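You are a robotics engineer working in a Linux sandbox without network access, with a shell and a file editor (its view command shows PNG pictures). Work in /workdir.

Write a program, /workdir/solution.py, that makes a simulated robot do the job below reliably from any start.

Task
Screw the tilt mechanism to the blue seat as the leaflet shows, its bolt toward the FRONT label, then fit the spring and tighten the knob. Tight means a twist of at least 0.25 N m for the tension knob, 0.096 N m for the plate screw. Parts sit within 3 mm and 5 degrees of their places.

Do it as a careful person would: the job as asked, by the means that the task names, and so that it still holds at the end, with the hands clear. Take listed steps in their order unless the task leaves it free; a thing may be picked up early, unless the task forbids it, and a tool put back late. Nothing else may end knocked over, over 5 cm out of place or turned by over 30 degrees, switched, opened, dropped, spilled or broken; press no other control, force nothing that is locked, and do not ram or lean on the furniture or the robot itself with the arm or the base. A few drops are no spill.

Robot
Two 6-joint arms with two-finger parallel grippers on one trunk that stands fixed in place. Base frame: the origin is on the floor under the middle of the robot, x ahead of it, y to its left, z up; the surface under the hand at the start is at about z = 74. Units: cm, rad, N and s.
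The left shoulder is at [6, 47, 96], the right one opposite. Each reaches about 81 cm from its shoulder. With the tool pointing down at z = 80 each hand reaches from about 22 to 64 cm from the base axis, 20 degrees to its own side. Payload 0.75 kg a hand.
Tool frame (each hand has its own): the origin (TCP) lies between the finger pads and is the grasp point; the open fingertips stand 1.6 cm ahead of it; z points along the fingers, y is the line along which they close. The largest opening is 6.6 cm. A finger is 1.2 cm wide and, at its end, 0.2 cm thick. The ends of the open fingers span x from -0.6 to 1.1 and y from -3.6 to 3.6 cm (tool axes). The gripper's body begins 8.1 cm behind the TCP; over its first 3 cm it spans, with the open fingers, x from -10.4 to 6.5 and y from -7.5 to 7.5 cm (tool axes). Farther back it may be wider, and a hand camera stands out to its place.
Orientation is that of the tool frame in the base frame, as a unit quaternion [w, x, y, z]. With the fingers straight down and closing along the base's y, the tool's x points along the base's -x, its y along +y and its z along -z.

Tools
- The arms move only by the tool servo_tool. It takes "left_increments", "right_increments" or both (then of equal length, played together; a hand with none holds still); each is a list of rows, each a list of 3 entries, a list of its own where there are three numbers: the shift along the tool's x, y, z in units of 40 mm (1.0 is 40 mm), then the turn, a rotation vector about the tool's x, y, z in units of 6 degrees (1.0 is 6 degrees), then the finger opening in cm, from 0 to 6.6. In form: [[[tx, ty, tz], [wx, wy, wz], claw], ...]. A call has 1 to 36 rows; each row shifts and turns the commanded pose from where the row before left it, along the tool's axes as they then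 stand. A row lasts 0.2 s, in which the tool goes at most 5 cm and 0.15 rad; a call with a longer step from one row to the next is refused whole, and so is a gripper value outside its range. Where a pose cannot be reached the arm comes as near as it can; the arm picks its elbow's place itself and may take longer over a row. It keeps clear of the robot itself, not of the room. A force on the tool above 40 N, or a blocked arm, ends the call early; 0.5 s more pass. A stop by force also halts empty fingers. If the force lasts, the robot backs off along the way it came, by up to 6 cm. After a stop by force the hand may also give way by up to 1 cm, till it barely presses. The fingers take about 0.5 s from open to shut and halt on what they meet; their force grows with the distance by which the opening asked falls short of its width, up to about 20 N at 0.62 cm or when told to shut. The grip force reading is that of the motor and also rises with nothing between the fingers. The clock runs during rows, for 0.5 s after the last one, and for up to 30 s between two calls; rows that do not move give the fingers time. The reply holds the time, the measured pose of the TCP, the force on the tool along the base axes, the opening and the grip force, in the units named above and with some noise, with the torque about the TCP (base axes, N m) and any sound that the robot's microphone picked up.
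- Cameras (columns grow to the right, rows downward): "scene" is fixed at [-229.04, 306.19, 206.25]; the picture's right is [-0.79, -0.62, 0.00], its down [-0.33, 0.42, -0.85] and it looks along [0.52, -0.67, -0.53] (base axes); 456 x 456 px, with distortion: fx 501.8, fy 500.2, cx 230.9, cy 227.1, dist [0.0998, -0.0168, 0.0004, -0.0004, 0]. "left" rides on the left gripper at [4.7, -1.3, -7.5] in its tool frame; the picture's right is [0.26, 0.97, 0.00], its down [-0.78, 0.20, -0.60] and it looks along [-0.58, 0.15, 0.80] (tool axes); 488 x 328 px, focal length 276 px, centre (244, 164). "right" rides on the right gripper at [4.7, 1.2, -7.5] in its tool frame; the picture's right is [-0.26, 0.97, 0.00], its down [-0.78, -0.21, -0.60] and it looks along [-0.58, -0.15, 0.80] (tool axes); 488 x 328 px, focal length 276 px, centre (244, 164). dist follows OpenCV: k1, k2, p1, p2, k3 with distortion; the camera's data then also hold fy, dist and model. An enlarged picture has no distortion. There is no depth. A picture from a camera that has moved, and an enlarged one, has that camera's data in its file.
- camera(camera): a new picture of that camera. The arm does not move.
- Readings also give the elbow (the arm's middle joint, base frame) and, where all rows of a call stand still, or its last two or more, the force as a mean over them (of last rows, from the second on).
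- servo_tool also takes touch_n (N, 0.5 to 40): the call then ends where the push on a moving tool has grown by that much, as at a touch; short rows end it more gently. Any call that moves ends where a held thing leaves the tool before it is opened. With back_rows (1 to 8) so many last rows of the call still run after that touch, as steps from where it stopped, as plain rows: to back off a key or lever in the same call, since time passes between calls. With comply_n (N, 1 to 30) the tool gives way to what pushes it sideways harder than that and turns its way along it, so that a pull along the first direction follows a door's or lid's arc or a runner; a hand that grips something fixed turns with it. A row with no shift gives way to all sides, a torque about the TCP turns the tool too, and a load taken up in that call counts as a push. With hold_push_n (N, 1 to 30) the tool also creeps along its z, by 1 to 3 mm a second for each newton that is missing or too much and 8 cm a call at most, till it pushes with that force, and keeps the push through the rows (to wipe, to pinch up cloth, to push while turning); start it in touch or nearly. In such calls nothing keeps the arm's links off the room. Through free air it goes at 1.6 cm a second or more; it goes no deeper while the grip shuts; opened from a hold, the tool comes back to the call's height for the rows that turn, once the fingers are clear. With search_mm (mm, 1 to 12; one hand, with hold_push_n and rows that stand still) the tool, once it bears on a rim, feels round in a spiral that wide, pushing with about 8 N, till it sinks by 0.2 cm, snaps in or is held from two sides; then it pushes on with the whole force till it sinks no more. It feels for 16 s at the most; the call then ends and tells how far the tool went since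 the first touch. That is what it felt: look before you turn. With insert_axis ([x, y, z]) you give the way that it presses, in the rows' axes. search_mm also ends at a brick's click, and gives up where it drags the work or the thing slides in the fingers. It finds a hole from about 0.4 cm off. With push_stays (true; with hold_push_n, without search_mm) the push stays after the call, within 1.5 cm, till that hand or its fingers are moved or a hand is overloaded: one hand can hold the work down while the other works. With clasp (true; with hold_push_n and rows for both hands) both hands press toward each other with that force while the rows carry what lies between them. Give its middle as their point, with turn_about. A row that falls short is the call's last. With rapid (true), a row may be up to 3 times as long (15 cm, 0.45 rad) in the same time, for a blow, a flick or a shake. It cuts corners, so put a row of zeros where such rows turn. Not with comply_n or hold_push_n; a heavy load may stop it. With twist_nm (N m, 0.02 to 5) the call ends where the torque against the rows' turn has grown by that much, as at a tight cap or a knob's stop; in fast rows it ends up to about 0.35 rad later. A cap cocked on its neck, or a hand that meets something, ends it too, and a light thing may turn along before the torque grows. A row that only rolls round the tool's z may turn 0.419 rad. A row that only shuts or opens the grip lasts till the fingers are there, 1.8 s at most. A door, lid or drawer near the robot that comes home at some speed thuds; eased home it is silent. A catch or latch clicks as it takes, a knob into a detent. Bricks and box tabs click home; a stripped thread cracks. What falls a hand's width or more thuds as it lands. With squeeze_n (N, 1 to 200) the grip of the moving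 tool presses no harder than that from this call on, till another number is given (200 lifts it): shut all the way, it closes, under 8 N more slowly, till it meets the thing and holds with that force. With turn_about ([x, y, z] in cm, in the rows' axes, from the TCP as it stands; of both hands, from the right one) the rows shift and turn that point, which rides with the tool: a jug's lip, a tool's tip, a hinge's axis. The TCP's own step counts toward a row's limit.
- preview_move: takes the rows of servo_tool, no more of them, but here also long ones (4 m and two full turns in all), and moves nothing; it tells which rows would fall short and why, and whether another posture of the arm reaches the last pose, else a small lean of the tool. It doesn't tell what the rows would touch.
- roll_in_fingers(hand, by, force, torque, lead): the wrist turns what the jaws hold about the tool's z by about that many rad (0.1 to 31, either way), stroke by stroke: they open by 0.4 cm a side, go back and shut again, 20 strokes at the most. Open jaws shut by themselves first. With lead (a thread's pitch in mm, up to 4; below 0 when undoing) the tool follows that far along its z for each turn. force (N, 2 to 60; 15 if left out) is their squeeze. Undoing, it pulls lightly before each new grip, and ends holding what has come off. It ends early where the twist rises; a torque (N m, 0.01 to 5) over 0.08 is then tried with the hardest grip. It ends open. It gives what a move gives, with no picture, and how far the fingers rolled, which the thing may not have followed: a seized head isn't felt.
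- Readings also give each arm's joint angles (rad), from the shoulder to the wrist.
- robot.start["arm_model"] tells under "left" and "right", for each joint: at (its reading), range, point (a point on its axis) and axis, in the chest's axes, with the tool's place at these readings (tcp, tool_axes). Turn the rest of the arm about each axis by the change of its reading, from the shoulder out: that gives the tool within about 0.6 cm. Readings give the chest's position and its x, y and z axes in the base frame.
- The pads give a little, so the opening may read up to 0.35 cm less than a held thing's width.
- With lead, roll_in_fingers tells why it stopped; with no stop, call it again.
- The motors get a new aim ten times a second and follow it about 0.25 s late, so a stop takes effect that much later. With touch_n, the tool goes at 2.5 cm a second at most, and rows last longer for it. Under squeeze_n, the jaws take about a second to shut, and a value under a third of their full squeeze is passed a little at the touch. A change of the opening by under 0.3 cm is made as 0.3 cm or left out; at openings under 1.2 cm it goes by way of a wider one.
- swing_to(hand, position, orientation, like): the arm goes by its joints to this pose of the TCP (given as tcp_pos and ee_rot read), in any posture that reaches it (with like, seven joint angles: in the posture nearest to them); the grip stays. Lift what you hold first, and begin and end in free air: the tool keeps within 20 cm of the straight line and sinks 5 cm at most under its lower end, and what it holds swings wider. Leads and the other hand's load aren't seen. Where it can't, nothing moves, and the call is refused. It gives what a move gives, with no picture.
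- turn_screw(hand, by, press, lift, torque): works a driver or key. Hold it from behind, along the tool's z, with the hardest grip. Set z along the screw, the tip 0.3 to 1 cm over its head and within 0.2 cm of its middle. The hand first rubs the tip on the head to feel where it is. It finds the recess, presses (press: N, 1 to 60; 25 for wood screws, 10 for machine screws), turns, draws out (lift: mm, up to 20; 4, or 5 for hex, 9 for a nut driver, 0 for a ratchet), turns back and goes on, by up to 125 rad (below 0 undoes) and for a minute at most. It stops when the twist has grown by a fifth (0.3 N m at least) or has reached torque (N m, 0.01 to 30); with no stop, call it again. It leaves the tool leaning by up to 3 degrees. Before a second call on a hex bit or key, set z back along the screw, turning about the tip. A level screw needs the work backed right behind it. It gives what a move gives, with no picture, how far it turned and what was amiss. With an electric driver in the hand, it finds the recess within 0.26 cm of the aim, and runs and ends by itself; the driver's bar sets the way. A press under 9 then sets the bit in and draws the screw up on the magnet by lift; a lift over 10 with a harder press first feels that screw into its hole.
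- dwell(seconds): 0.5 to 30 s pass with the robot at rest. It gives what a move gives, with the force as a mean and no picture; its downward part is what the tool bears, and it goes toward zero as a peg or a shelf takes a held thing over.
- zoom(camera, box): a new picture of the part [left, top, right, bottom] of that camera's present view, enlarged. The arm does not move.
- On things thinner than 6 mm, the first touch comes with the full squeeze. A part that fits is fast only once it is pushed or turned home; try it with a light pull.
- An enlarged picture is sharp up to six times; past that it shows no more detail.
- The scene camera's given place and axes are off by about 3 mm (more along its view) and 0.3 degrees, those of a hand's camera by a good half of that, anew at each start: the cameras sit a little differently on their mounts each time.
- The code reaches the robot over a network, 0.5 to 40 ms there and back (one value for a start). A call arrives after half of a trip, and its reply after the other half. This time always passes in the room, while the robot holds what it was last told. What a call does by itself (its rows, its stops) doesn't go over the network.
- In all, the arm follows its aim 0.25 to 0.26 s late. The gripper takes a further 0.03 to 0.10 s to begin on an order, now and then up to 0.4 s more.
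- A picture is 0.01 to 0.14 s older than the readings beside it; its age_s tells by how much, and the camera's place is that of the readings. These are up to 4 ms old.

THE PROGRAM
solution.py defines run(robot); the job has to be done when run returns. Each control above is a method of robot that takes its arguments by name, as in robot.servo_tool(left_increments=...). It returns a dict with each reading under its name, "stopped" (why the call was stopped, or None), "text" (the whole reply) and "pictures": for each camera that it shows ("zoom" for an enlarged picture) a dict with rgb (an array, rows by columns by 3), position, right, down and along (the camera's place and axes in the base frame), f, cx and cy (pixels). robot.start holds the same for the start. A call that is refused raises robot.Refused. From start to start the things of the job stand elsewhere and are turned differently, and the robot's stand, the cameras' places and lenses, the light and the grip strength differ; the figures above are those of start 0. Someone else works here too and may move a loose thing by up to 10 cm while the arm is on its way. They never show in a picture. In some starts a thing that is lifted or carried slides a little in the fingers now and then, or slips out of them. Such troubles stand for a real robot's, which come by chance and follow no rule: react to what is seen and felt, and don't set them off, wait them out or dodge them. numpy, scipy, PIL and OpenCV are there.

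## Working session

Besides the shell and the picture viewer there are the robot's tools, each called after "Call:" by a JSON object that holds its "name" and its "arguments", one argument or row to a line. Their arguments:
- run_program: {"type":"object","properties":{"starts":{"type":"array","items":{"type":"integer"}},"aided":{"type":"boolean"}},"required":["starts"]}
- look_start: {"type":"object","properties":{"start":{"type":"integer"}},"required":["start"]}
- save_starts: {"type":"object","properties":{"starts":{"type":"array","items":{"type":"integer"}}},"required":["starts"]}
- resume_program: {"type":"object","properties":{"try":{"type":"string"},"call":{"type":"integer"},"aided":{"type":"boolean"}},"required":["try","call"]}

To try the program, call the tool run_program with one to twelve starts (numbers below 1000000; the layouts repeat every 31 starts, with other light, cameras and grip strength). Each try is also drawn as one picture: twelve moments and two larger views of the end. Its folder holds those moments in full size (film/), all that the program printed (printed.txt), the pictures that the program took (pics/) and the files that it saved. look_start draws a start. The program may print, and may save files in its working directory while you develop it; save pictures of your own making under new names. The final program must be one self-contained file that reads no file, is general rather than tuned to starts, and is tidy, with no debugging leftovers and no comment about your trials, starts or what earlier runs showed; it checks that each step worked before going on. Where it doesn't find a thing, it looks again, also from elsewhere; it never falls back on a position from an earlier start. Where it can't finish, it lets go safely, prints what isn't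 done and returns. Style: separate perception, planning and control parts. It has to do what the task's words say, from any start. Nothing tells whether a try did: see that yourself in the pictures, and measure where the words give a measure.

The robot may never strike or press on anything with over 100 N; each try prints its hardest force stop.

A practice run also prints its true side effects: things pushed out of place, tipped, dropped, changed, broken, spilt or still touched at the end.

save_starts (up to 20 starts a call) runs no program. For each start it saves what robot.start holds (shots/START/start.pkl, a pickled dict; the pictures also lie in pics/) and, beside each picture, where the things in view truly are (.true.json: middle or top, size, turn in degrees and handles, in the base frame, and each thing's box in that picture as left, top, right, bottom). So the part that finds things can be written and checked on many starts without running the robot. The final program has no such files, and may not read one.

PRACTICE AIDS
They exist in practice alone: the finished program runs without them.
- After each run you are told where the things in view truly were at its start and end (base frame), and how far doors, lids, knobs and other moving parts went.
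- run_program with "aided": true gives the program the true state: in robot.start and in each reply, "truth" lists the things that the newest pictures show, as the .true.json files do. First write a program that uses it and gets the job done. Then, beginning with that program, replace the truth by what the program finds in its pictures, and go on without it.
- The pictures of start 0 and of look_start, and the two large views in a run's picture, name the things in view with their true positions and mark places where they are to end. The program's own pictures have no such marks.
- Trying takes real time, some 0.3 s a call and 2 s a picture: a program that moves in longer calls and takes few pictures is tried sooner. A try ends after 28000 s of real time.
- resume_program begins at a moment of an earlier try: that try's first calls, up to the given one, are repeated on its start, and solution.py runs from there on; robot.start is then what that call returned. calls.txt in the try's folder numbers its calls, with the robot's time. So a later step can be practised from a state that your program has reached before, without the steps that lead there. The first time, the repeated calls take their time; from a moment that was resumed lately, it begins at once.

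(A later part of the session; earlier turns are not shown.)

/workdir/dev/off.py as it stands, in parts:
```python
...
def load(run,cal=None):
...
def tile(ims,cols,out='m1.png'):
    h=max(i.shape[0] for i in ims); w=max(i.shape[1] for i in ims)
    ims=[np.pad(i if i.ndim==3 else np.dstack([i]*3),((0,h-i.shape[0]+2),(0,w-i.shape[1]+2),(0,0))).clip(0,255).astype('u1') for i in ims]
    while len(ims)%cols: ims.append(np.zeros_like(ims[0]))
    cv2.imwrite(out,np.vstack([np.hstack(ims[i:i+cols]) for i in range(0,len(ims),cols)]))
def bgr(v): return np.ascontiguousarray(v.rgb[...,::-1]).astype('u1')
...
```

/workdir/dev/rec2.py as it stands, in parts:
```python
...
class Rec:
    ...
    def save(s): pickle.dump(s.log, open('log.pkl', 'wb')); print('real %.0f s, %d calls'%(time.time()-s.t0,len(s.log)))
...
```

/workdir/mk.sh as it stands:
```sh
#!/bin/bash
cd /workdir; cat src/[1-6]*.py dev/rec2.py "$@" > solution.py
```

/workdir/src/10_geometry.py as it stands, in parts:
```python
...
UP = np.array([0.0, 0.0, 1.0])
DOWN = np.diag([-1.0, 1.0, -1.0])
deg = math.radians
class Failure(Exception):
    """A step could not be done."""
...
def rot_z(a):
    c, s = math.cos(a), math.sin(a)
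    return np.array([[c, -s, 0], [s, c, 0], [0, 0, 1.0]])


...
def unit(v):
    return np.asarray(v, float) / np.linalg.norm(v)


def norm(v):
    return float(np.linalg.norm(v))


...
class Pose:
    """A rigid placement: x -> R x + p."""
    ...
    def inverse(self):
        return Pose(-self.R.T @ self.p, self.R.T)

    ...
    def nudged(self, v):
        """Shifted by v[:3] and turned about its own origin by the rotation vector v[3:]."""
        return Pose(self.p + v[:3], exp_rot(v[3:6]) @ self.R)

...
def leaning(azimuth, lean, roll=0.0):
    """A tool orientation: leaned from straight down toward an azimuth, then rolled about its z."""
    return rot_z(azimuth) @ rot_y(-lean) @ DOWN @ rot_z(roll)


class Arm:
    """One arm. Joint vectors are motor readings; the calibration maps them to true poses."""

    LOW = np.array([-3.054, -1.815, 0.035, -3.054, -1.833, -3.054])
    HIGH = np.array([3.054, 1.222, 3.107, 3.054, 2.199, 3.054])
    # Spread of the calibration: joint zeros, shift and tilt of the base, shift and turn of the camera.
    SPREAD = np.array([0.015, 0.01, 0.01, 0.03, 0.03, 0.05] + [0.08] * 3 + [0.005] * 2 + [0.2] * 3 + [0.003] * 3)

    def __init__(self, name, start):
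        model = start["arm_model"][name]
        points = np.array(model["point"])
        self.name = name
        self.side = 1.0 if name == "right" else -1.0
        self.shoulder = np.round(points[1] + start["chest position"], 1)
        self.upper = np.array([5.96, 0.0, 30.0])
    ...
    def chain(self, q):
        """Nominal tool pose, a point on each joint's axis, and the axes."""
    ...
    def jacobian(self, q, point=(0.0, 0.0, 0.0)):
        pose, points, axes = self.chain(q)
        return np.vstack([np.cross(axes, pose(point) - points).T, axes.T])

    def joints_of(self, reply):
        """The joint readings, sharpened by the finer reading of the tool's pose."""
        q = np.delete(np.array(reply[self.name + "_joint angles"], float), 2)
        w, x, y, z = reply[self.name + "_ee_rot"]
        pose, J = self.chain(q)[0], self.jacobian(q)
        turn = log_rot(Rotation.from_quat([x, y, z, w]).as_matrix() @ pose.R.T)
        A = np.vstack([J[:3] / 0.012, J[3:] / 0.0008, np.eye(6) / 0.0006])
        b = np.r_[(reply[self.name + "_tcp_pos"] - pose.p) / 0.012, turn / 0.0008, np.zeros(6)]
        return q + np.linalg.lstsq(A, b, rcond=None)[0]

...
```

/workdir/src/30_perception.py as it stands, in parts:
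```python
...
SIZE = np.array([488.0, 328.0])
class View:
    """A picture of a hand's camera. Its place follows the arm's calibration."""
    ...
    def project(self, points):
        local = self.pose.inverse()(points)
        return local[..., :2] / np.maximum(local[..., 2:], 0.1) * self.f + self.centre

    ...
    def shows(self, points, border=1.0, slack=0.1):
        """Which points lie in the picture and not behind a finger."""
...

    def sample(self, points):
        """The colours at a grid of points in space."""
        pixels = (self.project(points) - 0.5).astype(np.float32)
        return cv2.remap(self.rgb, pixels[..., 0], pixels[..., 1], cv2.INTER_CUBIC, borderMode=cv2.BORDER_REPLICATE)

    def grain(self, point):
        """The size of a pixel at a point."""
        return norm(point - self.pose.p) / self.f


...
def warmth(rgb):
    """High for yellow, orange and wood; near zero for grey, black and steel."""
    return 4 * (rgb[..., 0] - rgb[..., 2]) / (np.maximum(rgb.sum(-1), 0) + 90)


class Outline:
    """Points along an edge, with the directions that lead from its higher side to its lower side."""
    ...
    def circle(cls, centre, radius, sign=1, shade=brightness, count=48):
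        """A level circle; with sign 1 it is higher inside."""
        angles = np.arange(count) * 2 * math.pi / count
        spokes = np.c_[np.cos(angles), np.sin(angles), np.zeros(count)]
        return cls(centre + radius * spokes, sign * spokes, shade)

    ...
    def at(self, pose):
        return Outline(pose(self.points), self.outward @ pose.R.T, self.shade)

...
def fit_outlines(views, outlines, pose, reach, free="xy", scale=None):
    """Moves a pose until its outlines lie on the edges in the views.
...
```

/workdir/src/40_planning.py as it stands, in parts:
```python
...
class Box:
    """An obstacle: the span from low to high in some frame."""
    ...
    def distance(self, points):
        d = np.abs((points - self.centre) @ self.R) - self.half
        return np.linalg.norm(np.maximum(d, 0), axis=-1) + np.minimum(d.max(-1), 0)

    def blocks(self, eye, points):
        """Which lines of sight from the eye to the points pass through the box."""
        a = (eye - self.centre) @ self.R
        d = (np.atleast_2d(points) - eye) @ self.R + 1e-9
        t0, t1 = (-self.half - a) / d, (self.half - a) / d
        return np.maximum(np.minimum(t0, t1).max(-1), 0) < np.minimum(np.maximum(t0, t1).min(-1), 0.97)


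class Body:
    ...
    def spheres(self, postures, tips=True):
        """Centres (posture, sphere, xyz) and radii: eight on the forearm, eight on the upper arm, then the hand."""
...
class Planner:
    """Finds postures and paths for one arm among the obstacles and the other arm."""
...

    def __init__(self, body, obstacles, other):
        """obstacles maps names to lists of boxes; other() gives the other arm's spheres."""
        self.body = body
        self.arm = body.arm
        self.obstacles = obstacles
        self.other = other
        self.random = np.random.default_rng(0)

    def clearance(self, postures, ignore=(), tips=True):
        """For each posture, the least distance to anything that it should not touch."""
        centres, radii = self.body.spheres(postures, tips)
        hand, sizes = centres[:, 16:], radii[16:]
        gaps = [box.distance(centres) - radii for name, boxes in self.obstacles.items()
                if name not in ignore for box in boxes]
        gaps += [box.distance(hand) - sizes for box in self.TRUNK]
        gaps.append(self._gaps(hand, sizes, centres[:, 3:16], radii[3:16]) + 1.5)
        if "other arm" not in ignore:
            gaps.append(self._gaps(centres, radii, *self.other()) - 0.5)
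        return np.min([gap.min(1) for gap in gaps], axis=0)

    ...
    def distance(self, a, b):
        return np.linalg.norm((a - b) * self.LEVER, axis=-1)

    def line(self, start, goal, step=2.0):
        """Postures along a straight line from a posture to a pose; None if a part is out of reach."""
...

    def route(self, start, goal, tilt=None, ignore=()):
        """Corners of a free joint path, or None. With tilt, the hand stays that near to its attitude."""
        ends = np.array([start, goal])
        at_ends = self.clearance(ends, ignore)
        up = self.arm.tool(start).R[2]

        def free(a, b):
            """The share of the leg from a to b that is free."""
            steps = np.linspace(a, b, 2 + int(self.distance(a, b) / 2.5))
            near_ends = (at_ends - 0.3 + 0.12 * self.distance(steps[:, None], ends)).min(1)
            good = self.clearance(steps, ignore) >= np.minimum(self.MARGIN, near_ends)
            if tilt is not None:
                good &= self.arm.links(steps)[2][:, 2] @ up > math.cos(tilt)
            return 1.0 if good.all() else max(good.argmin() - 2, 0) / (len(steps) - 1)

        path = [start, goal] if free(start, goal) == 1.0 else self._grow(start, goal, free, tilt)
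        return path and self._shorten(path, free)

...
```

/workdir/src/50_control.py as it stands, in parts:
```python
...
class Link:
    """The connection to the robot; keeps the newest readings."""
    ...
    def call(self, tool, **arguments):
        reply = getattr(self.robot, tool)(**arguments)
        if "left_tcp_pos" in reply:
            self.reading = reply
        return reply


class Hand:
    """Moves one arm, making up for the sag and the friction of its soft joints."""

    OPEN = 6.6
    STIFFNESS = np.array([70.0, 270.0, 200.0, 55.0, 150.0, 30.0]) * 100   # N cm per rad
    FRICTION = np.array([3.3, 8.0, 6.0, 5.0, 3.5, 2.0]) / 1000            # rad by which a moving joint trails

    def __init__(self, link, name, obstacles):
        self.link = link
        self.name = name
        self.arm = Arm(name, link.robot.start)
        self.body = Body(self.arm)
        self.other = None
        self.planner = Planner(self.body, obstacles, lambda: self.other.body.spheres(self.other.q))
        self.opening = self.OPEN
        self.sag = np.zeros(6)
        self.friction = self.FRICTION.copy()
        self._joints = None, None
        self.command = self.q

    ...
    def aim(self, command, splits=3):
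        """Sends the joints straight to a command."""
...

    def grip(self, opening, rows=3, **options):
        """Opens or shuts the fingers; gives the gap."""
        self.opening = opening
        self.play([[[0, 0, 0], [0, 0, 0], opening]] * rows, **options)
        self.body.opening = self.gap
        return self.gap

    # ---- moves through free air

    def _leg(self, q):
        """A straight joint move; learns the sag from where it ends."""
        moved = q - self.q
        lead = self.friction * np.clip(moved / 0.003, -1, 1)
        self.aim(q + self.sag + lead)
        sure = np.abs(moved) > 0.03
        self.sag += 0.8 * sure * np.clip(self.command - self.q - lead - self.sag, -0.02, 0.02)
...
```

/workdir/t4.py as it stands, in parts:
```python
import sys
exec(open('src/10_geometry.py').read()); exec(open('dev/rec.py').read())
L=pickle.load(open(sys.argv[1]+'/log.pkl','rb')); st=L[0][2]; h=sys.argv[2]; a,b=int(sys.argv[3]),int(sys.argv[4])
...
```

```bash
cd /workdir; python - <<'EOF'
s=open('src/10_geometry.py').read()
s=s.replace("[0.015, 0.01, 0.01, 0.03, 0.03, 0.05] + [0.08] * 3 + [0.005] * 2 + [0.2] * 3 + [0.003] * 3","[0.015, 0.01, 0.01, 0.03, 0.03, 0.05, 0.08, 0.08, 0.2] + [0.006] * 2 + [0.22] * 3 + [0.003] * 3")
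s=s.replace('''    def joints_of(self, reply):''','''    def weight(self, q):
        """The torque (N m) that the arm's own weight puts on each joint."""
        pose, points, axes = self.chain(q)
        parts = (0.3 * points[1] + 0.7 * points[2], 7.8, 2), ((points[2] + points[3]) / 2, 5.4, 3), \\
            (pose([-0.5, 0, -11]), 7.4, 6)
        return sum((np.cross(place - points, -newtons * UP) * axes).sum(1) * (np.arange(6) < joints)
                   for place, newtons, joints in parts) / 100

    def joints_of(self, reply):''')
open('src/10_geometry.py','w').write(s)

s=open('src/30_perception.py').read()
s+='''

class Plan:
    """A view redrawn as seen from straight above, on the level of a centre point."""

    def __init__(self, view, centre, half, step):
        marks = np.arange(-math.ceil(half / step), math.ceil(half / step) + 1) * step
        x, y = np.meshgrid(marks, marks)
        self.points = centre + np.dstack([x, y, 0 * x])
        self.seen = view.shows(self.points, 2, 0.25)
        self.rgb = view.sample(self.points, step / view.grain(centre))
        self.blur = max(1.0, 0.8 * view.grain(centre) / step)

    def slopes(self, shade):
        """The direction of the shade's fall; of unit length where there is a clear edge."""
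        image = cv2.GaussianBlur(shade(self.rgb), (0, 0), self.blur)
        gx, gy = (cv2.Sobel(image, -1, *order) * self.blur / 8 for order in ((1, 0), (0, 1)))
        size = np.sqrt(gx ** 2 + gy ** 2 + 0.035 ** 2)
        return -gx / size * self.seen, -gy / size * self.seen


def search(views, outlines, centre, half, step, yaws=(0.0,), count=1):
    """The places within half of a centre where level outlines match the views best: (score, pose) pairs."""
    rim = math.ceil(max(np.linalg.norm(o.points[:, :2], axis=1).max() for o in outlines) / step) + 1
    layers = []
    for z, shade in dict.fromkeys((o.points[0, 2], o.shade) for o in outlines):
        plans = [Plan(view, centre + z * UP, half + rim * step, step) for view in views]
        own = [o for o in outlines if (o.points[0, 2], o.shade) == (z, shade)]
        layers.append((np.vstack([o.points for o in own]), np.vstack([o.outward for o in own]),
                       np.sum([[*plan.slopes(shade), plan.seen] for plan in plans], axis=0, dtype=np.float32)))
    enough = 0.7 * sum(len(o.points) for o in outlines) * min(len(views), 1.5)
    best = turn = None
    for yaw in yaws:
        sums = 0
        for points, outward, maps in layers:
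            cells = np.round(points @ rot_z(yaw).T / step).astype(int) + rim
            kernels = np.zeros((3, 2 * rim + 1, 2 * rim + 1), np.float32)
            for kernel, values in zip(kernels, [*(outward @ rot_z(yaw).T).T[:2], 1.0]):
                np.add.at(kernel, (cells[:, 1], cells[:, 0]), values)
            sums = sums + np.array([cv2.filter2D(image, -1, kernel)[rim:-rim, rim:-rim]
                                    for image, kernel in zip(maps, kernels)])
        score = (sums[0] + sums[1]) / np.maximum(sums[2], enough)
        turn = np.full(score.shape, yaw) if best is None else np.where(score > best, yaw, turn)
        best = score if best is None else np.maximum(best, score)
    found = []
    for _ in range(count):
        row, column = np.unravel_index(best.argmax(), best.shape)
        offset = (np.array([column, row]) - len(best) // 2) * step
        found.append((float(best[row, column]), Pose(centre + np.r_[offset, 0], rot_z(turn[row, column]))))
        cv2.circle(best, (int(column), int(row)), rim, -1.0, -1)
    return found


def find_nuts(view, centre, half):
    """The seat's threaded inserts that show in a view, as points on the seat's level."""
    found = []
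    for score, pose in search([view], Seat.NUT, centre, half, 0.1, count=6):
        if score > 0.55 and view.shows(Outline.circle(pose.p, 1.0).points, 3, 0.3).all():
            pose, share = fit_outlines([view], Seat.NUT[:2], pose, 0.25)
            if share > 0.55:
                found.append(pose.p)
    return np.array(found).reshape(-1, 3)


def fit_level(model, found):
    """The level pose that brings model points nearest to found points."""
    a, b = model - model.mean(0), found - found.mean(0)
    R = rot_z(math.atan2((a[:, 0] * b[:, 1] - a[:, 1] * b[:, 0]).sum(), (a[:, :2] * b[:, :2]).sum()))
    return Pose(found.mean(0) - R @ model.mean(0), R)


def seat_from_nuts(found):
    """The seat's pose but for a half turn, from three or four inserts; None if they form no such pattern."""
    for count in (4, 3):
        for chosen in itertools.permutations(found, count):
            for model in (Seat.HOLES[:count], Seat.HOLES[-count:]):
                pose = fit_level(model, np.array(chosen))
                if np.linalg.norm(pose(model) - chosen, axis=1).max() < 1.6:
                    return pose
    return None


def label_side(views, seat):
    """+1 if the yellow FRONT label lies toward the pose's x, -1 if it lies opposite, 0 if that is unclear."""
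    shares = []
    for side in (1, -1):
        spots = seat(Seat.LABEL * [side, 1, 1])
        values = np.concatenate([warmth(view.sample(spots))[view.shows(spots, 2, 0.3)] for view in views])
        shares.append((values > 0.7).mean() if len(values) > 30 else None)
    front, back = shares
    if front is None or back is None or abs(front - back) < 0.3:
        return 0
    return 1 if front > back else -1


class Calibration:
    """Fits both arms' errors and the seat's place to sightings of the seat's inserts."""

    def __init__(self, arms):
        self.arms = arms
        self.sightings = []

    def add(self, view, seat, found):
        """Notes the found inserts that lie near their expected places; gives their number."""
        gaps = np.linalg.norm(seat(Seat.HOLES)[:, None] - found, axis=2)
        pairs = [(k, row.argmin()) for k, row in enumerate(gaps) if len(row) and row.min() < 5]
        if pairs:
            holes, picks = np.array(pairs).T
            self.sightings.append((view, holes, view.project(found[picks])))
        return len(pairs)

    def solve(self, seat):
        """Gives the seat's pose and each view's miss in pixels."""
        size = len(Arm.SPREAD)

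        def misses(values):
            for i, arm in enumerate(self.arms):
                arm.calibrate(values[3 + i * size:3 + (i + 1) * size] * Arm.SPREAD)
            holes = seat.nudged(np.array([values[0], values[1], 0, 0, 0, values[2] / 20]))(Seat.HOLES)
            return [view.project(holes[which]) - pixels for view, which, pixels in self.sightings]

        def residuals(values):
            return np.concatenate([miss.ravel() / 0.25 for miss in misses(values)] + [values[:3] / 10, values[3:] / 1.5])

        begin = np.concatenate([np.zeros(3)] + [arm.values / Arm.SPREAD for arm in self.arms])
        values = least_squares(residuals, begin, loss="soft_l1", f_scale=3, max_nfev=30, ftol=1e-5).x
        errors = np.array([np.abs(miss).max() for miss in misses(values)])
        return seat.nudged(np.array([values[0], values[1], 0, 0, 0, values[2] / 20])), errors

    @staticmethod
    def telling(arm, postures, points, count):
        """Of many postures, the few whose pictures of the points tell most about the arm's errors."""
        values, slopes = arm.values, []
        views = [View(arm, q, 6.6) for q in postures]
        shown = [points[view.shows(points, 20, 0.8)] for view in views]
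        for change in np.vstack([np.zeros(len(values)), np.diag(0.1 * Arm.SPREAD)]):
            arm.calibrate(values + change)
            slopes.append([view.project(part).ravel() for view, part in zip(views, shown)])
        arm.calibrate(values)
        gains = [np.array(pixels[1:]) - pixels[0] for pixels in zip(*slopes)]
        gains = [J @ J.T / (0.1 * 0.25) ** 2 for J in gains]
        known, chosen = np.eye(len(values)), []
        for _ in range(min(count, len(gains))):
            chosen.append(max((i for i in range(len(gains)) if i not in chosen),
                              key=lambda i: np.linalg.slogdet(known + gains[i])[1]))
            known = known + gains[chosen[-1]]
        return [postures[i] for i in chosen]
'''
s=s.replace('''    def sample(self, points):
        """The colours at a grid of points in space."""
        pixels = (self.project(points) - 0.5).astype(np.float32)
        return cv2.remap(self.rgb, pixels''','''    def sample(self, points, spacing=1.0):
        """The colours at a grid of points in space that lie about spacing pixels apart."""
        pixels = (self.project(points) - 0.5).astype(np.float32)
        rgb = cv2.GaussianBlur(self.rgb, (0, 0), 0.4 * spacing) if spacing > 1.3 else self.rgb
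        return cv2.remap(rgb, pixels''')
# split: basics first, parts, then finders
i=s.index('def find_nuts')
open('src/20_vision.py','w').write(s[:i].rstrip()+'\n')
open('src/30_perception.py','w').write('\n\n# ---- finding the things\n\n'+s[i:])

s=open('src/40_planning.py').read()
s=s.replace('''    def route(self''','''    def vantages(self, target, distance, slant, count, ignore=(), margin=3.0):
        """Random free postures whose camera looks at a target from a range of distances and of angles to the vertical."""
        found = []
        for _ in range(60 * count):
            turns = self.random.uniform([-math.pi, slant[0], -math.pi], [math.pi, slant[1], math.pi])
            R = leaning(*turns)
            sight = R @ unit(np.r_[self.random.normal(size=2) * [0.1, 0.15] + [0, -0.1], 1.0])
            camera = Pose(target - sight * self.random.uniform(*distance), R)
            found += [q for q in self.arm.postures(camera @ self.arm.mount.inverse(), 0.1) if abs(q[4]) > 0.15]
            if len(found) >= 3 * count:
                break
        found = np.array(found).reshape(-1, 6)
        return list(found[self.clearance(found, ignore) > margin]) if len(found) else []

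    def in_sight(self, q, points, ignore=(), border=12):
        """Which points the camera would show at a posture, with nothing in the way."""
        view = View(self.arm, q, self.body.opening)
        seen, eye = view.shows(points, border, 0.5), view.pose.p
        for name, boxes in self.obstacles.items():
            for box in boxes if name not in ignore else ():
                seen &= ~box.blocks(eye, points)
        centres, radii = self.other.body.spheres(self.other.q)
        sight, centres = points - eye, centres[0] - eye
        nearest = np.clip(sight @ centres.T / (sight ** 2).sum(1)[:, None], 0, 1)[..., None] * sight[:, None]
        return seen & (np.linalg.norm(nearest - centres, axis=2) > radii).all(1)

    def in_order(self, start, postures):
        """The postures, each time going on to the nearest."""
        left, ordered = list(postures), [start]
        while left:
            ordered.append(left.pop(int(self.distance(np.array(left), ordered[-1]).argmin())))
        return ordered[1:]

    def route(self''')
s=s.replace('''    def __init__(self, body, obstacles, other):
        """obstacles maps names to lists of boxes; other() gives the other arm's spheres."""''','''    def __init__(self, body, obstacles):
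        """obstacles maps names to lists of boxes."""''').replace("self.other = other\n","self.other = None\n").replace("*self.other())","*self.other.body.spheres(self.other.q))")
open('src/40_planning.py','w').write(s)

s=open('src/50_control.py').read()
s=s.replace('''    FRICTION = np.array([3.3, 8.0, 6.0, 5.0, 3.5, 2.0]) / 1000            # rad by which a moving joint trails
''','''    SAG = np.array([0.0, 3.1, 2.5, 11.0, 7.0, 0.0]) / 1000                # rad per N m of the arm's weight
    FRICTION = np.array([2.8, 2.3, 2.0, 2.5, 3.3, 2.8]) / 1000            # rad by which a moving joint trails
    GRIND = np.array([0.0, 1.7, 1.8, 8.0, 1.5, 0.0]) / 1000               # more of that per N m that it bears
''')
s=s.replace('''        self.other = None
        self.planner = Planner(self.body, obstacles, lambda: self.other.body.spheres(self.other.q))
        self.opening = self.OPEN
        self.sag = np.zeros(6)
        self.friction = self.FRICTION.copy()
''','''        self.planner = Planner(self.body, obstacles)
        self.opening = self.OPEN
        self.weight = 0.0
        self.bias = np.zeros(6)
''')
s=s[:s.index('    # ---- moves through free air')]+'''    def picture(self, around=None, span=None):
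        """A picture of this hand's camera; with a point and a span (cm), enlarged to show that much round it."""
        view = View(self.arm, self.q, self.gap)
        zoom = 1.0 if around is None else min(6.0, SIZE[1] * view.grain(around) / span)
        if zoom < 1.2:
            reply = self.link.call("camera", camera=self.name)
        else:
            corner = np.clip(view.project(around) - SIZE / zoom / 2, 0, SIZE - SIZE / zoom)
            reply = self.link.call("zoom", camera=self.name, box=[*corner.tolist(), *(corner + SIZE / zoom).tolist()])
        return View(self.arm, self.q, self.gap, next(iter(reply["pictures"].values())))

    # ---- moves

    def offset(self, q, sense, point=(0.0, 0.0, 0.0), push=(0.0, 0.0, 0.0)):
        """By how much to overshoot a posture when the joints move in a sense and a point of the tool pushes."""
        own = self.arm.weight(q)
        extra = (self.arm.jacobian(q)[2] * self.weight + self.arm.jacobian(q, point)[:3].T @ push)
        friction = self.FRICTION + self.GRIND * np.abs(own - extra / 100)
        return self.bias - self.SAG * own + extra / self.STIFFNESS + sense * friction

    def move(self, q, learn=0.0):
        """A straight joint move."""
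        moved = q - self.q
        self.aim(q + self.offset(q, np.clip(moved / 0.003, -1, 1)))
        self.bias += learn * (np.abs(moved) > 0.01) * np.clip(q - self.q, -0.01, 0.01)

    def travel(self, goal, tilt=None, ignore=()):
        """Goes to a posture by a planned path."""
        path = self.planner.route(self.q, goal, tilt, ignore)
        if path is None:
            raise Failure(f"no free path for the {self.name} hand")
        self.bias *= 0.5
        for a, b in zip(path, path[1:]):
            parts = math.ceil(max(self.planner.distance(a, b) / 45, np.abs(b - a).max() / 1.6, 0.1))
            for q in np.linspace(a, b, parts + 1)[1:]:
                self.move(q)

    def posture(self, pose):
        """The posture for a pose close by."""
        q = self.arm.solve(pose, self.q, 0.0)
        if q is None or np.abs(q - self.q).max() > 1.0:
            raise Failure(f"the {self.name} hand cannot reach {pose.p.round(1)} from where it is")
        return q

    def slide(self, goal, step=4.0):
        """Goes to a pose along a straight line."""
        path = self.planner.line(self.q, goal, step)
        if path is None:
            raise Failure(f"the {self.name} hand cannot reach {goal.p.round(1)} in a straight line")
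        for q in path[1:]:
            self.move(q)

    def approach(self, goal, point=(0.0, 0.0, 0.0), way=-UP, within=0.04, tries=8):
        """Comes up to a pose along a way, again and again, until a point of the tool lands true."""
        q = self.posture(goal)
        rate = np.linalg.solve(self.arm.jacobian(q), np.r_[way, 0, 0, 0])
        sense = np.where(rate < 0, -1.0, 1.0)
        back = q - sense * np.clip(np.abs(rate), 0.012, 0.1)
        for attempt in range(tries):
            self.aim(back + self.offset(back, -sense))
            self.aim(q + self.offset(q, sense))
            self.bias += (q - self.q) / (attempt + 1.2)
            miss = self.pose(point) - goal(point)
            aside = norm(miss - way * (miss @ way))
            if aside < within * (1 + 0.1 * attempt) and abs(miss @ way) < 0.15:
                break
        return aside

    def step(self, goal, way=-UP, point=(0.0, 0.0, 0.0), push=0.0):
        """A short move along a way, after an approach; push is the force (N) to keep up along that way."""
        q = self.posture(goal)
        rate = np.linalg.solve(self.arm.jacobian(q), np.r_[way, 0, 0, 0])
        self.aim(q + self.offset(q, np.clip(rate / 0.002, -1, 1), point, push * way))
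'''
open('src/50_control.py','w').write(s)
EOF
cat > src/25_parts.py <<'EOF'


# ---- the things: their sizes, and the edges by which they are known

TABLE = 74.0


def grid(xs, ys, z=0.0):
    return np.array([[(x, y, z) for x in xs] for y in ys])


class Seat:
    """Frame: the middle of the inserts, on the upturned underside; x toward the FRONT label."""

    TOP = TABLE + 5.8
    HOLES = np.array([[10.5, 7.5, 0], [-10.5, 7.5, 0], [-10.5, -7.5, 0], [10.5, -7.5, 0]])
    NUT = [Outline.circle([0, 0, 0], 0.92), Outline.circle([0, 0, 0], 0.29, -1, count=24),
           Outline.circle([0, 0, 0], 0.92, shade=warmth, count=24)]
    LABEL = grid(np.linspace(12.8, 15.2, 7), np.linspace(-3.5, 3.5, 15))
EOF
cat > src/60_task.py <<'EOF'

# ======================================================================================
# The job
# ======================================================================================

class Job:
    """The steps of the job, and what is known of the things."""

    MIDDLE = np.array([50.0, 2.0, Seat.TOP])

    def __init__(self, robot):
        self.link = Link(robot)
        self.obstacles = {
            "table": [Box([12, -300, 0], [300, 300, TABLE])],
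            "seat": [Box([18, -25, TABLE], [85, 30, Seat.TOP])],
            "leaflet": [Box([62, -40, TABLE], [300, 40, 103])],
            "unseen on the left": [Box([25, 18, TABLE], [90, 62, 86])],
            "unseen on the right": [Box([15, -52, TABLE], [90, -12, 80]), Box([40, -52, TABLE], [90, -20, 98])]}
        self.left, self.right = (Hand(self.link, name, self.obstacles) for name in ("left", "right"))
        self.left.planner.other, self.right.planner.other = self.right, self.left
        self.seat = None

    def other(self, hand):
        return hand.planner.other

    def park(self, hand):
        """Takes an empty hand out of the other one's way."""
        spot = hand.arm.shoulder + [26, -hand.arm.side * 2, 16]
        hand.travel(hand.arm.solve(Pose(spot, DOWN), np.zeros(6)))

    def watch(self, hand, points, distance, slant, times=1, views=4, ignore=()):
        """Goes from vantage to vantage until each point has been shown so many times; yields at each."""
        points = points.reshape(-1, 3)
        postures = [q for k in hand.planner.random.integers(len(points), size=6) for q in hand.planner.vantages(
            (points[k] + points.mean(0)) / 2, distance, slant, 10)]
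        shown = np.array([hand.planner.in_sight(q, points, ignore) for q in postures]).reshape(-1, len(points))
        wanted, eyes = np.full(len(points), times), []
        for _ in range(views):
            gains = (shown * (wanted > 0)).mean(1) / max((wanted > 0).mean(), 0.2)
            for i, q in enumerate(postures):
                sight = unit(hand.arm.camera(q).p - points.mean(0))
                likeness = max((max(0.0, 1 - norm(sight - eye) / 0.6) for eye in eyes), default=0.0)
                gains[i] *= (1 - 0.7 * likeness) / (1 + hand.planner.distance(q, hand.q) / 500)
            if not postures or gains.max() < 0.1:
                return
            best = int(gains.argmax())
            if hand.planner.route(hand.q, postures[best]) is not None:
                hand.travel(postures[best])
                eyes.append(unit(hand.arm.camera(hand.q).p - points.mean(0)))
                wanted -= shown[best]
                yield
            shown[best] = False

    # ---- the seat, and the arms' errors

    def set_seat(self, pose):
        self.seat = pose
        self.obstacles["seat"] = [Box([-18, -19, -5.8], [18, 19, 0], pose)]
        self.obstacles["leaflet"] = [Box([pose.p[0] + 21, pose.p[1] - 38, TABLE], [300, pose.p[1] + 38, 102])]

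    def spot_seat(self, hand):
        """Finds the seat's inserts anywhere before the robot."""
        region = self.MIDDLE + grid(np.linspace(-17, 17, 7), np.linspace(-14, 14, 7))
        for _ in self.watch(hand, region, (34, 46), (0, deg(45)), times=6, views=8, ignore=("leaflet",)):
            seat = seat_from_nuts(find_nuts(hand.picture(), self.MIDDLE, 34))
            if seat is not None:
                return seat
        raise Failure("the seat's inserts were not found")

    def calibrate(self):
        """Looks at the seat's inserts from many postures, to learn the seat's place and both arms' errors."""
        self.park(self.right)
        for _ in range(3):
            self.set_seat(self.spot_seat(self.left))
            calibration = Calibration([self.left.arm, self.right.arm])
            for hand in (self.left, self.right):
                self.park(self.other(hand))
                holes = self.seat(Seat.HOLES)
                postures = hand.planner.vantages(self.seat.p, (24, 40), (0, deg(62)), 50, margin=4.5)
                for hole in holes:
                    postures += hand.planner.vantages(hole, (14, 22), (0, deg(62)), 8, margin=4.5)
                for q in hand.planner.in_order(hand.q, calibration.telling(hand.arm, postures, holes, 12)):
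                    if hand.planner.route(hand.q, q) is not None:
                        hand.travel(q)
                        view = hand.picture()
                        if calibration.add(view, self.seat, find_nuts(view, self.seat.p, 18)):
                            self.seat, errors = calibration.solve(self.seat)
            views = [view for view, _, _ in calibration.sightings]
            side = label_side(views, self.seat)
            if side and min(sum(view.arm is arm for view in views) for arm in calibration.arms) >= 8 \
                    and np.percentile(errors, 90) < 1.2:
                self.set_seat(self.seat @ Pose(R=rot_z(0 if side > 0 else math.pi)))
                return errors
        raise Failure("the pictures of the seat do not agree")
EOF
cat > dev/e30.py <<'EOF'
def run(robot):
    rb=Rec(robot); J=Job(rb)
    try:
        e=J.calibrate(); print(e.round(2)); print('seat',J.seat.p,math.degrees(J.seat.yaw)); print('cpu',time.process_time(),'t',J.link.reading['t'],len(rb.log))
        pickle.dump(dict(left=J.left.arm.values,right=J.right.arm.values,seat=(J.seat.p,J.seat.R),n=len(rb.log)),open('cal.pkl','wb'))
        print(J.left.arm.values/Arm.SPREAD); print(J.right.arm.values/Arm.SPREAD)
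        x=J.seat.p[0]; un=('unseen on the left','unseen on the right')
        for _ in J.watch(J.right,grid(np.linspace(x-24,x+18,9),np.linspace(-44,-16,7),77),(32,44),(0,deg(40)),2,5,un): J.right.picture()
        J.park(J.right)
        for _ in J.watch(J.left,grid(np.linspace(x-16,x+20,9),np.linspace(26,54,7),75),(32,44),(0,deg(40)),2,4,un): J.left.picture()
    finally:
        rb.save()
EOF
./mk.sh dev/e30.py
```

```text
(no output)
```

Call:
{"name": "run_program", "arguments": {
  "starts": [1,2,3,8],
  "aided": true
}}

```text
start 1: the program ran to its end; ended at 134 s after 101 calls; force stops 0; side effects: none; picture: runs/047_start1/film.png
truly, at the start (base frame, cm): blue typist seat middle [60.9, 6.3, 76.9], turned -92.0 degrees; tilt mechanism middle [54.2, 43.3, 78.9], turned -78.0 degrees; tension spring middle [52.6, -24.7, 76.0], turned -123.0 degrees; tension knob middle [51.4, -33.5, 76.4], turned -80.0 degrees; plate screw middle [41.3, -18.5, 76.2], turned -80.0 degrees; plate screw middle [41.9, -21.9, 76.2], turned -80.0 degrees; plate screw middle [42.5, -25.4, 76.2], turned -80.0 degrees; plate screw middle [43.1, -28.8, 76.2], turned -80.0 degrees; screw block middle [42.2, -23.7, 75.0], turned -80.0 degrees; cross screwdriver middle [61.9, -27.0, 84.1], turned -79.0 degrees; electric cross screwdriver middle [63.4, -35.3, 89.9], turned -79.0 degrees; way bar (green end pushed in: it drives in; red: o middle [62.9, -35.3, 84.8], slid to 0.5 (shut -0.5, open 0.5); tool block middle [62.7, -31.1, 77.5], turned -79.0 degrees; electric cross screwdriver shaft middle [63.4, -35.2, 79.5], turned to 0.0 degrees (shut 0.0, open 360.0)
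truly, at the end (base frame, cm): blue typist seat middle [60.9, 6.3, 76.9], turned -92.0 degrees; tilt mechanism middle [54.2, 43.3, 78.9], turned -78.0 degrees; tension spring middle [52.6, -24.7, 76.0], turned -123.0 degrees; tension knob middle [51.4, -33.5, 76.4], turned -80.0 degrees; plate screw middle [41.3, -18.5, 76.2], turned -80.0 degrees; plate screw middle [41.9, -21.9, 76.2], turned -80.0 degrees; plate screw middle [42.5, -25.4, 76.2], turned -80.0 degrees; plate screw middle [43.1, -28.8, 76.2], turned -80.0 degrees; electric cross screwdriver middle [63.4, -35.3, 89.9], turned -79.0 degrees; grey castor middle [57.9, 86.8, 78.6], turned -82.0 degrees; way bar (green end pushed in: it drives in; red: o middle [62.9, -35.3, 84.8], slid to 0.5 (shut -0.5, open 0.5); grey castor middle [49.7, 86.8, 78.6], turned -86.0 degrees
truly, parts that move: way bar (green end pushed in: it drives in; red: o slides from -5 (shut) to 5 (open) mm: 5 at the start, 5 to 5 on the way, 5 at the end; electric cross screwdriver shaft turns from 0 (shut) to 360 (open) degrees: 0 at the start, 0 to 0 on the way, 0 at the end
[0.18 0.12 0.17 0.16 0.17 0.17 0.33 0.08 0.21 0.21 0.15 0.4  0.41 0.28 0.66 0.46 0.54 0.5  5.97 0.66 1.01 0.52 0.72 0.23]
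seat [61.225  6.647 79.8  ] -91.69256791795554
cpu 19.612626125 t 103.9 76
[ 0.306 -0.105  0.049 -0.855 -0.417 -0.698  0.077 -0.288  0.112  0.453  0.176 -0.278  0.52  -0.375  0.209  0.164  0.013]
[ 1.786  0.386  0.155 -1.866 -1.703 -0.75  -0.077  0.289  0.899 -0.801 -0.246 -0.969 -0.534  0.151 -0.955 -1.781 -0.026]
real 116 s, 102 calls

start 2: the program ran to its end; ended at 133 s after 107 calls; force stops 0; side effects: none; picture: runs/047_start2/film.png
truly, at the start (base frame, cm): blue typist seat middle [52.2, 5.0, 76.9], turned 93.0 degrees; tilt mechanism middle [53.1, 44.4, 78.9], turned -20.0 degrees; tension spring middle [49.4, -20.3, 76.0], turned -72.0 degrees; tension knob middle [43.7, -30.5, 76.4], turned -48.0 degrees; electric cross screwdriver middle [63.5, -34.6, 89.9], turned -89.0 degrees; screw block middle [33.9, -26.8, 75.0], turned -93.0 degrees; cross screwdriver middle [63.4, -26.3, 84.1], turned -89.0 degrees; way bar (green end pushed in: it drives in; red: o middle [63.0, -34.7, 84.8], slid to 0.5 (shut -0.5, open 0.5); electric cross screwdriver shaft middle [63.6, -34.6, 79.5], turned to 0.0 degrees (shut 0.0, open 360.0); tool block middle [63.5, -30.4, 77.5], turned -89.0 degrees
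truly, at the end (base frame, cm): blue typist seat middle [52.2, 5.0, 76.9], turned 93.0 degrees; tilt mechanism middle [53.1, 44.4, 78.9], turned -20.0 degrees; tension spring middle [49.4, -20.3, 76.0], turned -72.0 degrees; tension knob middle [43.7, -30.5, 76.4], turned -48.0 degrees; grey castor middle [36.5, 86.8, 78.6], turned -94.0 degrees; castor block middle [44.6, 92.5, 75.4], turned -90.0 degrees; electric cross screwdriver middle [63.5, -34.6, 89.9], turned -89.0 degrees; screw block middle [33.9, -26.8, 75.0], turned -93.0 degrees; way bar (green end pushed in: it drives in; red: o middle [63.0, -34.7, 84.8], slid to 0.5 (shut -0.5, open 0.5)
truly, parts that move: way bar (green end pushed in: it drives in; red: o slides from -5 (shut) to 5 (open) mm: 5 at the start, 5 to 5 on the way, 5 at the end; electric cross screwdriver shaft turns from 0 (shut) to 360 (open) degrees: 0 at the start, 0 to 0 on the way, 0 at the end
REFUSED swing_to it found no way there; nothing moved
[0.32 0.13 0.1  0.3  0.48 0.23 0.49 0.31 0.16 0.5  0.31 0.2  0.21 0.11 0.34 0.24 0.75 0.18 0.26 0.15 0.42 0.13 0.14]
seat [51.908  5.185 79.8  ] 93.41568696562682
cpu 18.846315448 t 96.9 76
[ 0.151  0.188 -0.768 -0.881  1.217  1.22   0.053 -1.998  0.036  0.362  0.48  -0.588  0.162  0.01  -0.713 -1.065 -0.071]
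[ 1.124  0.064 -0.045 -1.345  0.192 -0.572 -0.053  1.999  0.31  -0.611 -0.063 -0.763 -0.109  0.536  0.933 -0.363 -0.04 ]
real 117 s, 107 calls

start 3: the program ran to its end; ended at 239 s after 181 calls; force stops 0; side effects: none; picture: runs/047_start3/film.png
truly, at the start (base frame, cm): blue typist seat middle [56.9, 4.7, 76.9], turned -90.0 degrees; tilt mechanism middle [55.3, 44.5, 78.9], turned 8.0 degrees; tension spring middle [57.0, -18.2, 76.0], turned -67.0 degrees; tension knob middle [61.0, -26.9, 76.4], turned -73.0 degrees; plate screw middle [44.1, -23.4, 76.2], turned -88.0 degrees; plate screw middle [44.3, -26.9, 76.2], turned -88.0 degrees; plate screw middle [44.4, -30.4, 76.2], turned -88.0 degrees; plate screw middle [44.5, -33.9, 76.2], turned -88.0 degrees; screw block middle [44.3, -28.6, 75.0], turned -88.0 degrees; cross screwdriver middle [71.9, -25.5, 84.1], turned -72.0 degrees; electric cross screwdriver middle [74.5, -33.5, 89.9], turned -72.0 degrees; way bar (green end pushed in: it drives in; red: o middle [74.0, -33.6, 84.8], slid to 0.5 (shut -0.5, open 0.5); tool block middle [73.2, -29.4, 77.5], turned -72.0 degrees; electric cross screwdriver shaft middle [74.5, -33.4, 79.5], turned to 0.0 degrees (shut 0.0, open 360.0)
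truly, at the end (base frame, cm): blue typist seat middle [56.9, 4.7, 76.9], turned -90.0 degrees; tilt mechanism middle [55.3, 44.5, 78.9], turned 8.0 degrees; tension knob middle [61.0, -26.9, 76.4], turned -73.0 degrees; plate screw middle [44.1, -23.4, 76.2], turned -88.0 degrees; plate screw middle [44.3, -26.9, 76.2], turned -88.0 degrees; plate screw middle [44.4, -30.4, 76.2], turned -88.0 degrees; plate screw middle [44.5, -33.9, 76.2], turned -88.0 degrees; grey castor middle [49.7, 86.8, 78.6], turned -86.0 degrees; grey castor middle [57.8, 86.8, 78.6], turned -82.0 degrees; grey castor middle [41.5, 86.8, 78.6], turned -94.0 degrees; castor block middle [49.6, 92.5, 75.4], turned -90.0 degrees; screw block middle [44.3, -28.6, 75.0], turned -88.0 degrees
truly, parts that move: way bar (green end pushed in: it drives in; red: o slides from -5 (shut) to 5 (open) mm: 5 at the start, 5 to 5 on the way, 5 at the end; electric cross screwdriver shaft turns from 0 (shut) to 360 (open) degrees: 0 at the start, 0 to 0 on the way, 0 at the end
REFUSED swing_to it found no way there; nothing moved
[0.49 0.25 0.53 0.63 0.94 0.56 0.87 8.21 0.38 0.52 0.37 0.4  0.22 0.3  0.57 0.34 0.44 0.23 0.53 0.18 0.44 0.17 0.34 0.48]
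seat [55.97   4.815 79.8  ] -89.85630951282972
cpu 37.221012238 t 208.6 154
[-0.785  0.554 -0.32   0.907  2.03  -0.553  0.095  1.056  0.207  0.345 -0.633  0.549  0.691 -0.742  0.271  1.227 -0.019]
[ 0.939 -0.37   1.08  -0.816  0.542 -0.295 -0.096 -1.056  0.701 -0.548 -0.204  0.799  0.803 -0.534  0.599  0.425 -0.056]
real 196 s, 181 calls

start 8: the program ran to its end; ended at 135 s after 106 calls; force stops 0; side effects: none; picture: runs/047_start8/film.png
truly, at the start (base frame, cm): blue typist seat middle [41.3, -1.5, 76.9], turned -93.0 degrees; tilt mechanism middle [46.1, 38.0, 78.9], turned -72.0 degrees; tension spring middle [37.7, -23.9, 76.0], turned -92.0 degrees; tension knob middle [37.1, -34.1, 76.4], turned 41.0 degrees; electric cross screwdriver middle [46.6, -41.3, 89.9], turned -93.0 degrees; way bar (green end pushed in: it drives in; red: o middle [46.1, -41.2, 84.8], slid to 0.5 (shut -0.5, open 0.5); cross screwdriver middle [47.0, -32.9, 84.1], turned -93.0 degrees; tool block middle [46.9, -37.0, 77.5], turned -93.0 degrees; screw block middle [26.6, -33.6, 75.0], turned -78.0 degrees; leaflet middle [77.0, 3.8, 87.3], turned -94.0 degrees
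truly, at the end (base frame, cm): blue typist seat middle [41.3, -1.5, 76.9], turned -93.0 degrees; tilt mechanism middle [46.1, 38.0, 78.9], turned -72.0 degrees; tension spring middle [37.7, -23.9, 76.0], turned -92.0 degrees; tension knob middle [37.1, -34.1, 76.4], turned 41.0 degrees; electric cross screwdriver middle [46.6, -41.3, 89.9], turned -93.0 degrees; way bar (green end pushed in: it drives in; red: o middle [46.1, -41.2, 84.8], slid to 0.5 (shut -0.5, open 0.5); cross screwdriver middle [47.0, -32.9, 84.1], turned -93.0 degrees; grey castor middle [42.9, 81.8, 78.6], turned -82.0 degrees; tool block middle [46.9, -37.0, 77.5], turned -93.0 degrees; screw block middle [26.6, -33.6, 75.0], turned -78.0 degrees; grey castor middle [26.5, 81.8, 78.6], turned -94.0 degrees
truly, parts that move: way bar (green end pushed in: it drives in; red: o slides from -5 (shut) to 5 (open) mm: 5 at the start, 5 to 5 on the way, 5 at the end; electric cross screwdriver shaft turns from 0 (shut) to 360 (open) degrees: 0 at the start, 0 to 0 on the way, 0 at the end
[0.17 0.16 0.2  0.15 0.3  0.13 0.3  0.32 0.15 0.39 0.06 0.2  0.33 0.19 0.22 0.42 0.26 0.22 0.41 0.05 0.43 0.37 0.47 0.11]
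seat [41.646 -1.364 79.8  ] -92.91417128982441
cpu 19.088314045 t 99.6 77
[-0.293  0.78   0.671  0.006 -0.583  1.342  0.011 -0.088  0.073 -0.031 -1.966  0.004 -0.711  0.316 -0.63  -0.153 -0.032]
[-0.092 -0.228  0.139  0.437 -0.847  0.039 -0.011  0.089  0.082 -0.161  0.028  0.759  0.239 -2.056  0.18   1.112 -0.   ]
real 115 s, 107 calls
```

```bash
cd /workdir; sed -i 's/0.05, 0.08, 0.08, 0.2\] + /0.05, 0.15, 0.15, 0.2] + /' src/10_geometry.py; cat >> dev/off.py <<'EOF'
def loadcal(run):
    c=pickle.load(open(run+'/cal.pkl','rb')); V,L,A=load(run,c); return V,L,A,Pose(*c['seat']),c['n']
EOF
cat > t16.py <<'EOF'
exec(open('dev/off.py').read())
ims=[]
for s in (1,3):
    V,L,A,S,n=loadcal('runs/047_start%d'%s); H=S(Seat.HOLES); out=[]
    for i,v in V.items():
        if i>=n: break
        f=find_nuts(v,S.p,18); e=[np.linalg.norm(v.project(H)-v.project(p),axis=1).min() for p in f]
        out.append('%d:%d:%.1f'%(i,len(f),max(e,default=0)))
        if max(e,default=9)>1.5:
            im=bgr(v)
            for p in f: cv2.circle(im,tuple(v.project(p).astype(int)),9,(0,0,255))
            ims.append(im)
    print(' '.join(out)); vs=[v for i,v in V.items() if i<n]; print(label_side(vs[:25],S))
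    for side in (1,-1):
        sp=S(Seat.LABEL*[side,1,1]); print([ (round(float(np.median(warmth(v.sample(sp))[v.shows(sp,2,.3)])),2)) for v in vs[:25] if v.shows(sp,2,.3).sum()>20])
tile(ims[:9],3)
ims=[]
for s in (1,2,3,8):
    V,L,A,S,n=loadcal('runs/047_start%d'%s); ims+=[cv2.resize(bgr(v),None,fx=.66,fy=.66) for i,v in V.items() if i>=n]
tile(ims,5,'m2.png')
EOF
python t16.py
```

```text
5:3:0.4 9:4:0.2 12:3:0.1 14:3:0.2 17:2:0.2 19:1:0.2 21:4:0.2 23:3:0.3 25:2:0.1 28:4:0.2 30:4:0.3 34:4:0.2 38:4:0.4 44:3:0.4 47:3:0.3 49:4:0.7 52:4:0.5 54:2:0.6 57:3:0.5 60:3:8.2 62:4:0.8 65:4:1.0 67:3:0.5 70:2:0.7 75:2:0.3
1
[1.09, 1.11, 1.14, 1.12, 1.05, 1.11, 1.11, 1.16, 1.13, 1.09, 1.13, 1.08, 1.1, 1.1, 1.07, 1.07, 1.09, 1.02, 1.13, 1.1, 0.98, 1.13, 1.02]
[-0.01, -0.01, -0.02, -0.0, -0.01, -0.01, -0.02, -0.01, -0.01, -0.01, -0.0, -0.0, -0.01, -0.0, -0.01, -0.0, 0.0, -0.0, -0.01, -0.01]
4:3:1.0 8:4:0.3 11:3:0.5 13:2:0.9 15:3:0.6 18:2:1.0 20:1:0.8 23:3:3.5 25:4:0.8 29:3:0.8 34:2:0.6 39:1:1.0 44:2:6.3 50:3:0.6 52:2:0.8 54:2:0.2 56:2:0.6 59:4:0.5 61:2:0.3 64:2:0.7 66:2:0.1 71:4:0.3 73:3:0.4 75:3:0.6 78:1:0.6 80:4:0.5 87:4:0.6 90:4:0.3 92:3:0.6 94:4:0.6 97:2:1.0 100:4:0.6 103:3:0.9 106:2:8.6 108:4:0.4 112:4:0.7 116:4:0.4 119:2:0.5 125:4:0.3 128:2:0.3 130:4:0.6 132:1:0.5 134:3:0.5 136:3:0.3 139:3:0.5 143:4:0.2 146:3:0.5 148:4:0.2 150:4:0.4 153:4:0.6
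1
[1.03, 1.03, 0.91, 1.01, 1.01, 0.93, 0.99, 1.05, 1.05, 0.97, 0.8, 0.83, 0.9, 0.93, 0.9, 0.92, 0.86, 0.91, 0.87]
[-0.04, -0.04, -0.03, -0.06, -0.04, -0.05, -0.03, -0.04, -0.13, -0.13, -0.11, -0.12, -0.14, -0.11, -0.11, -0.12]
```

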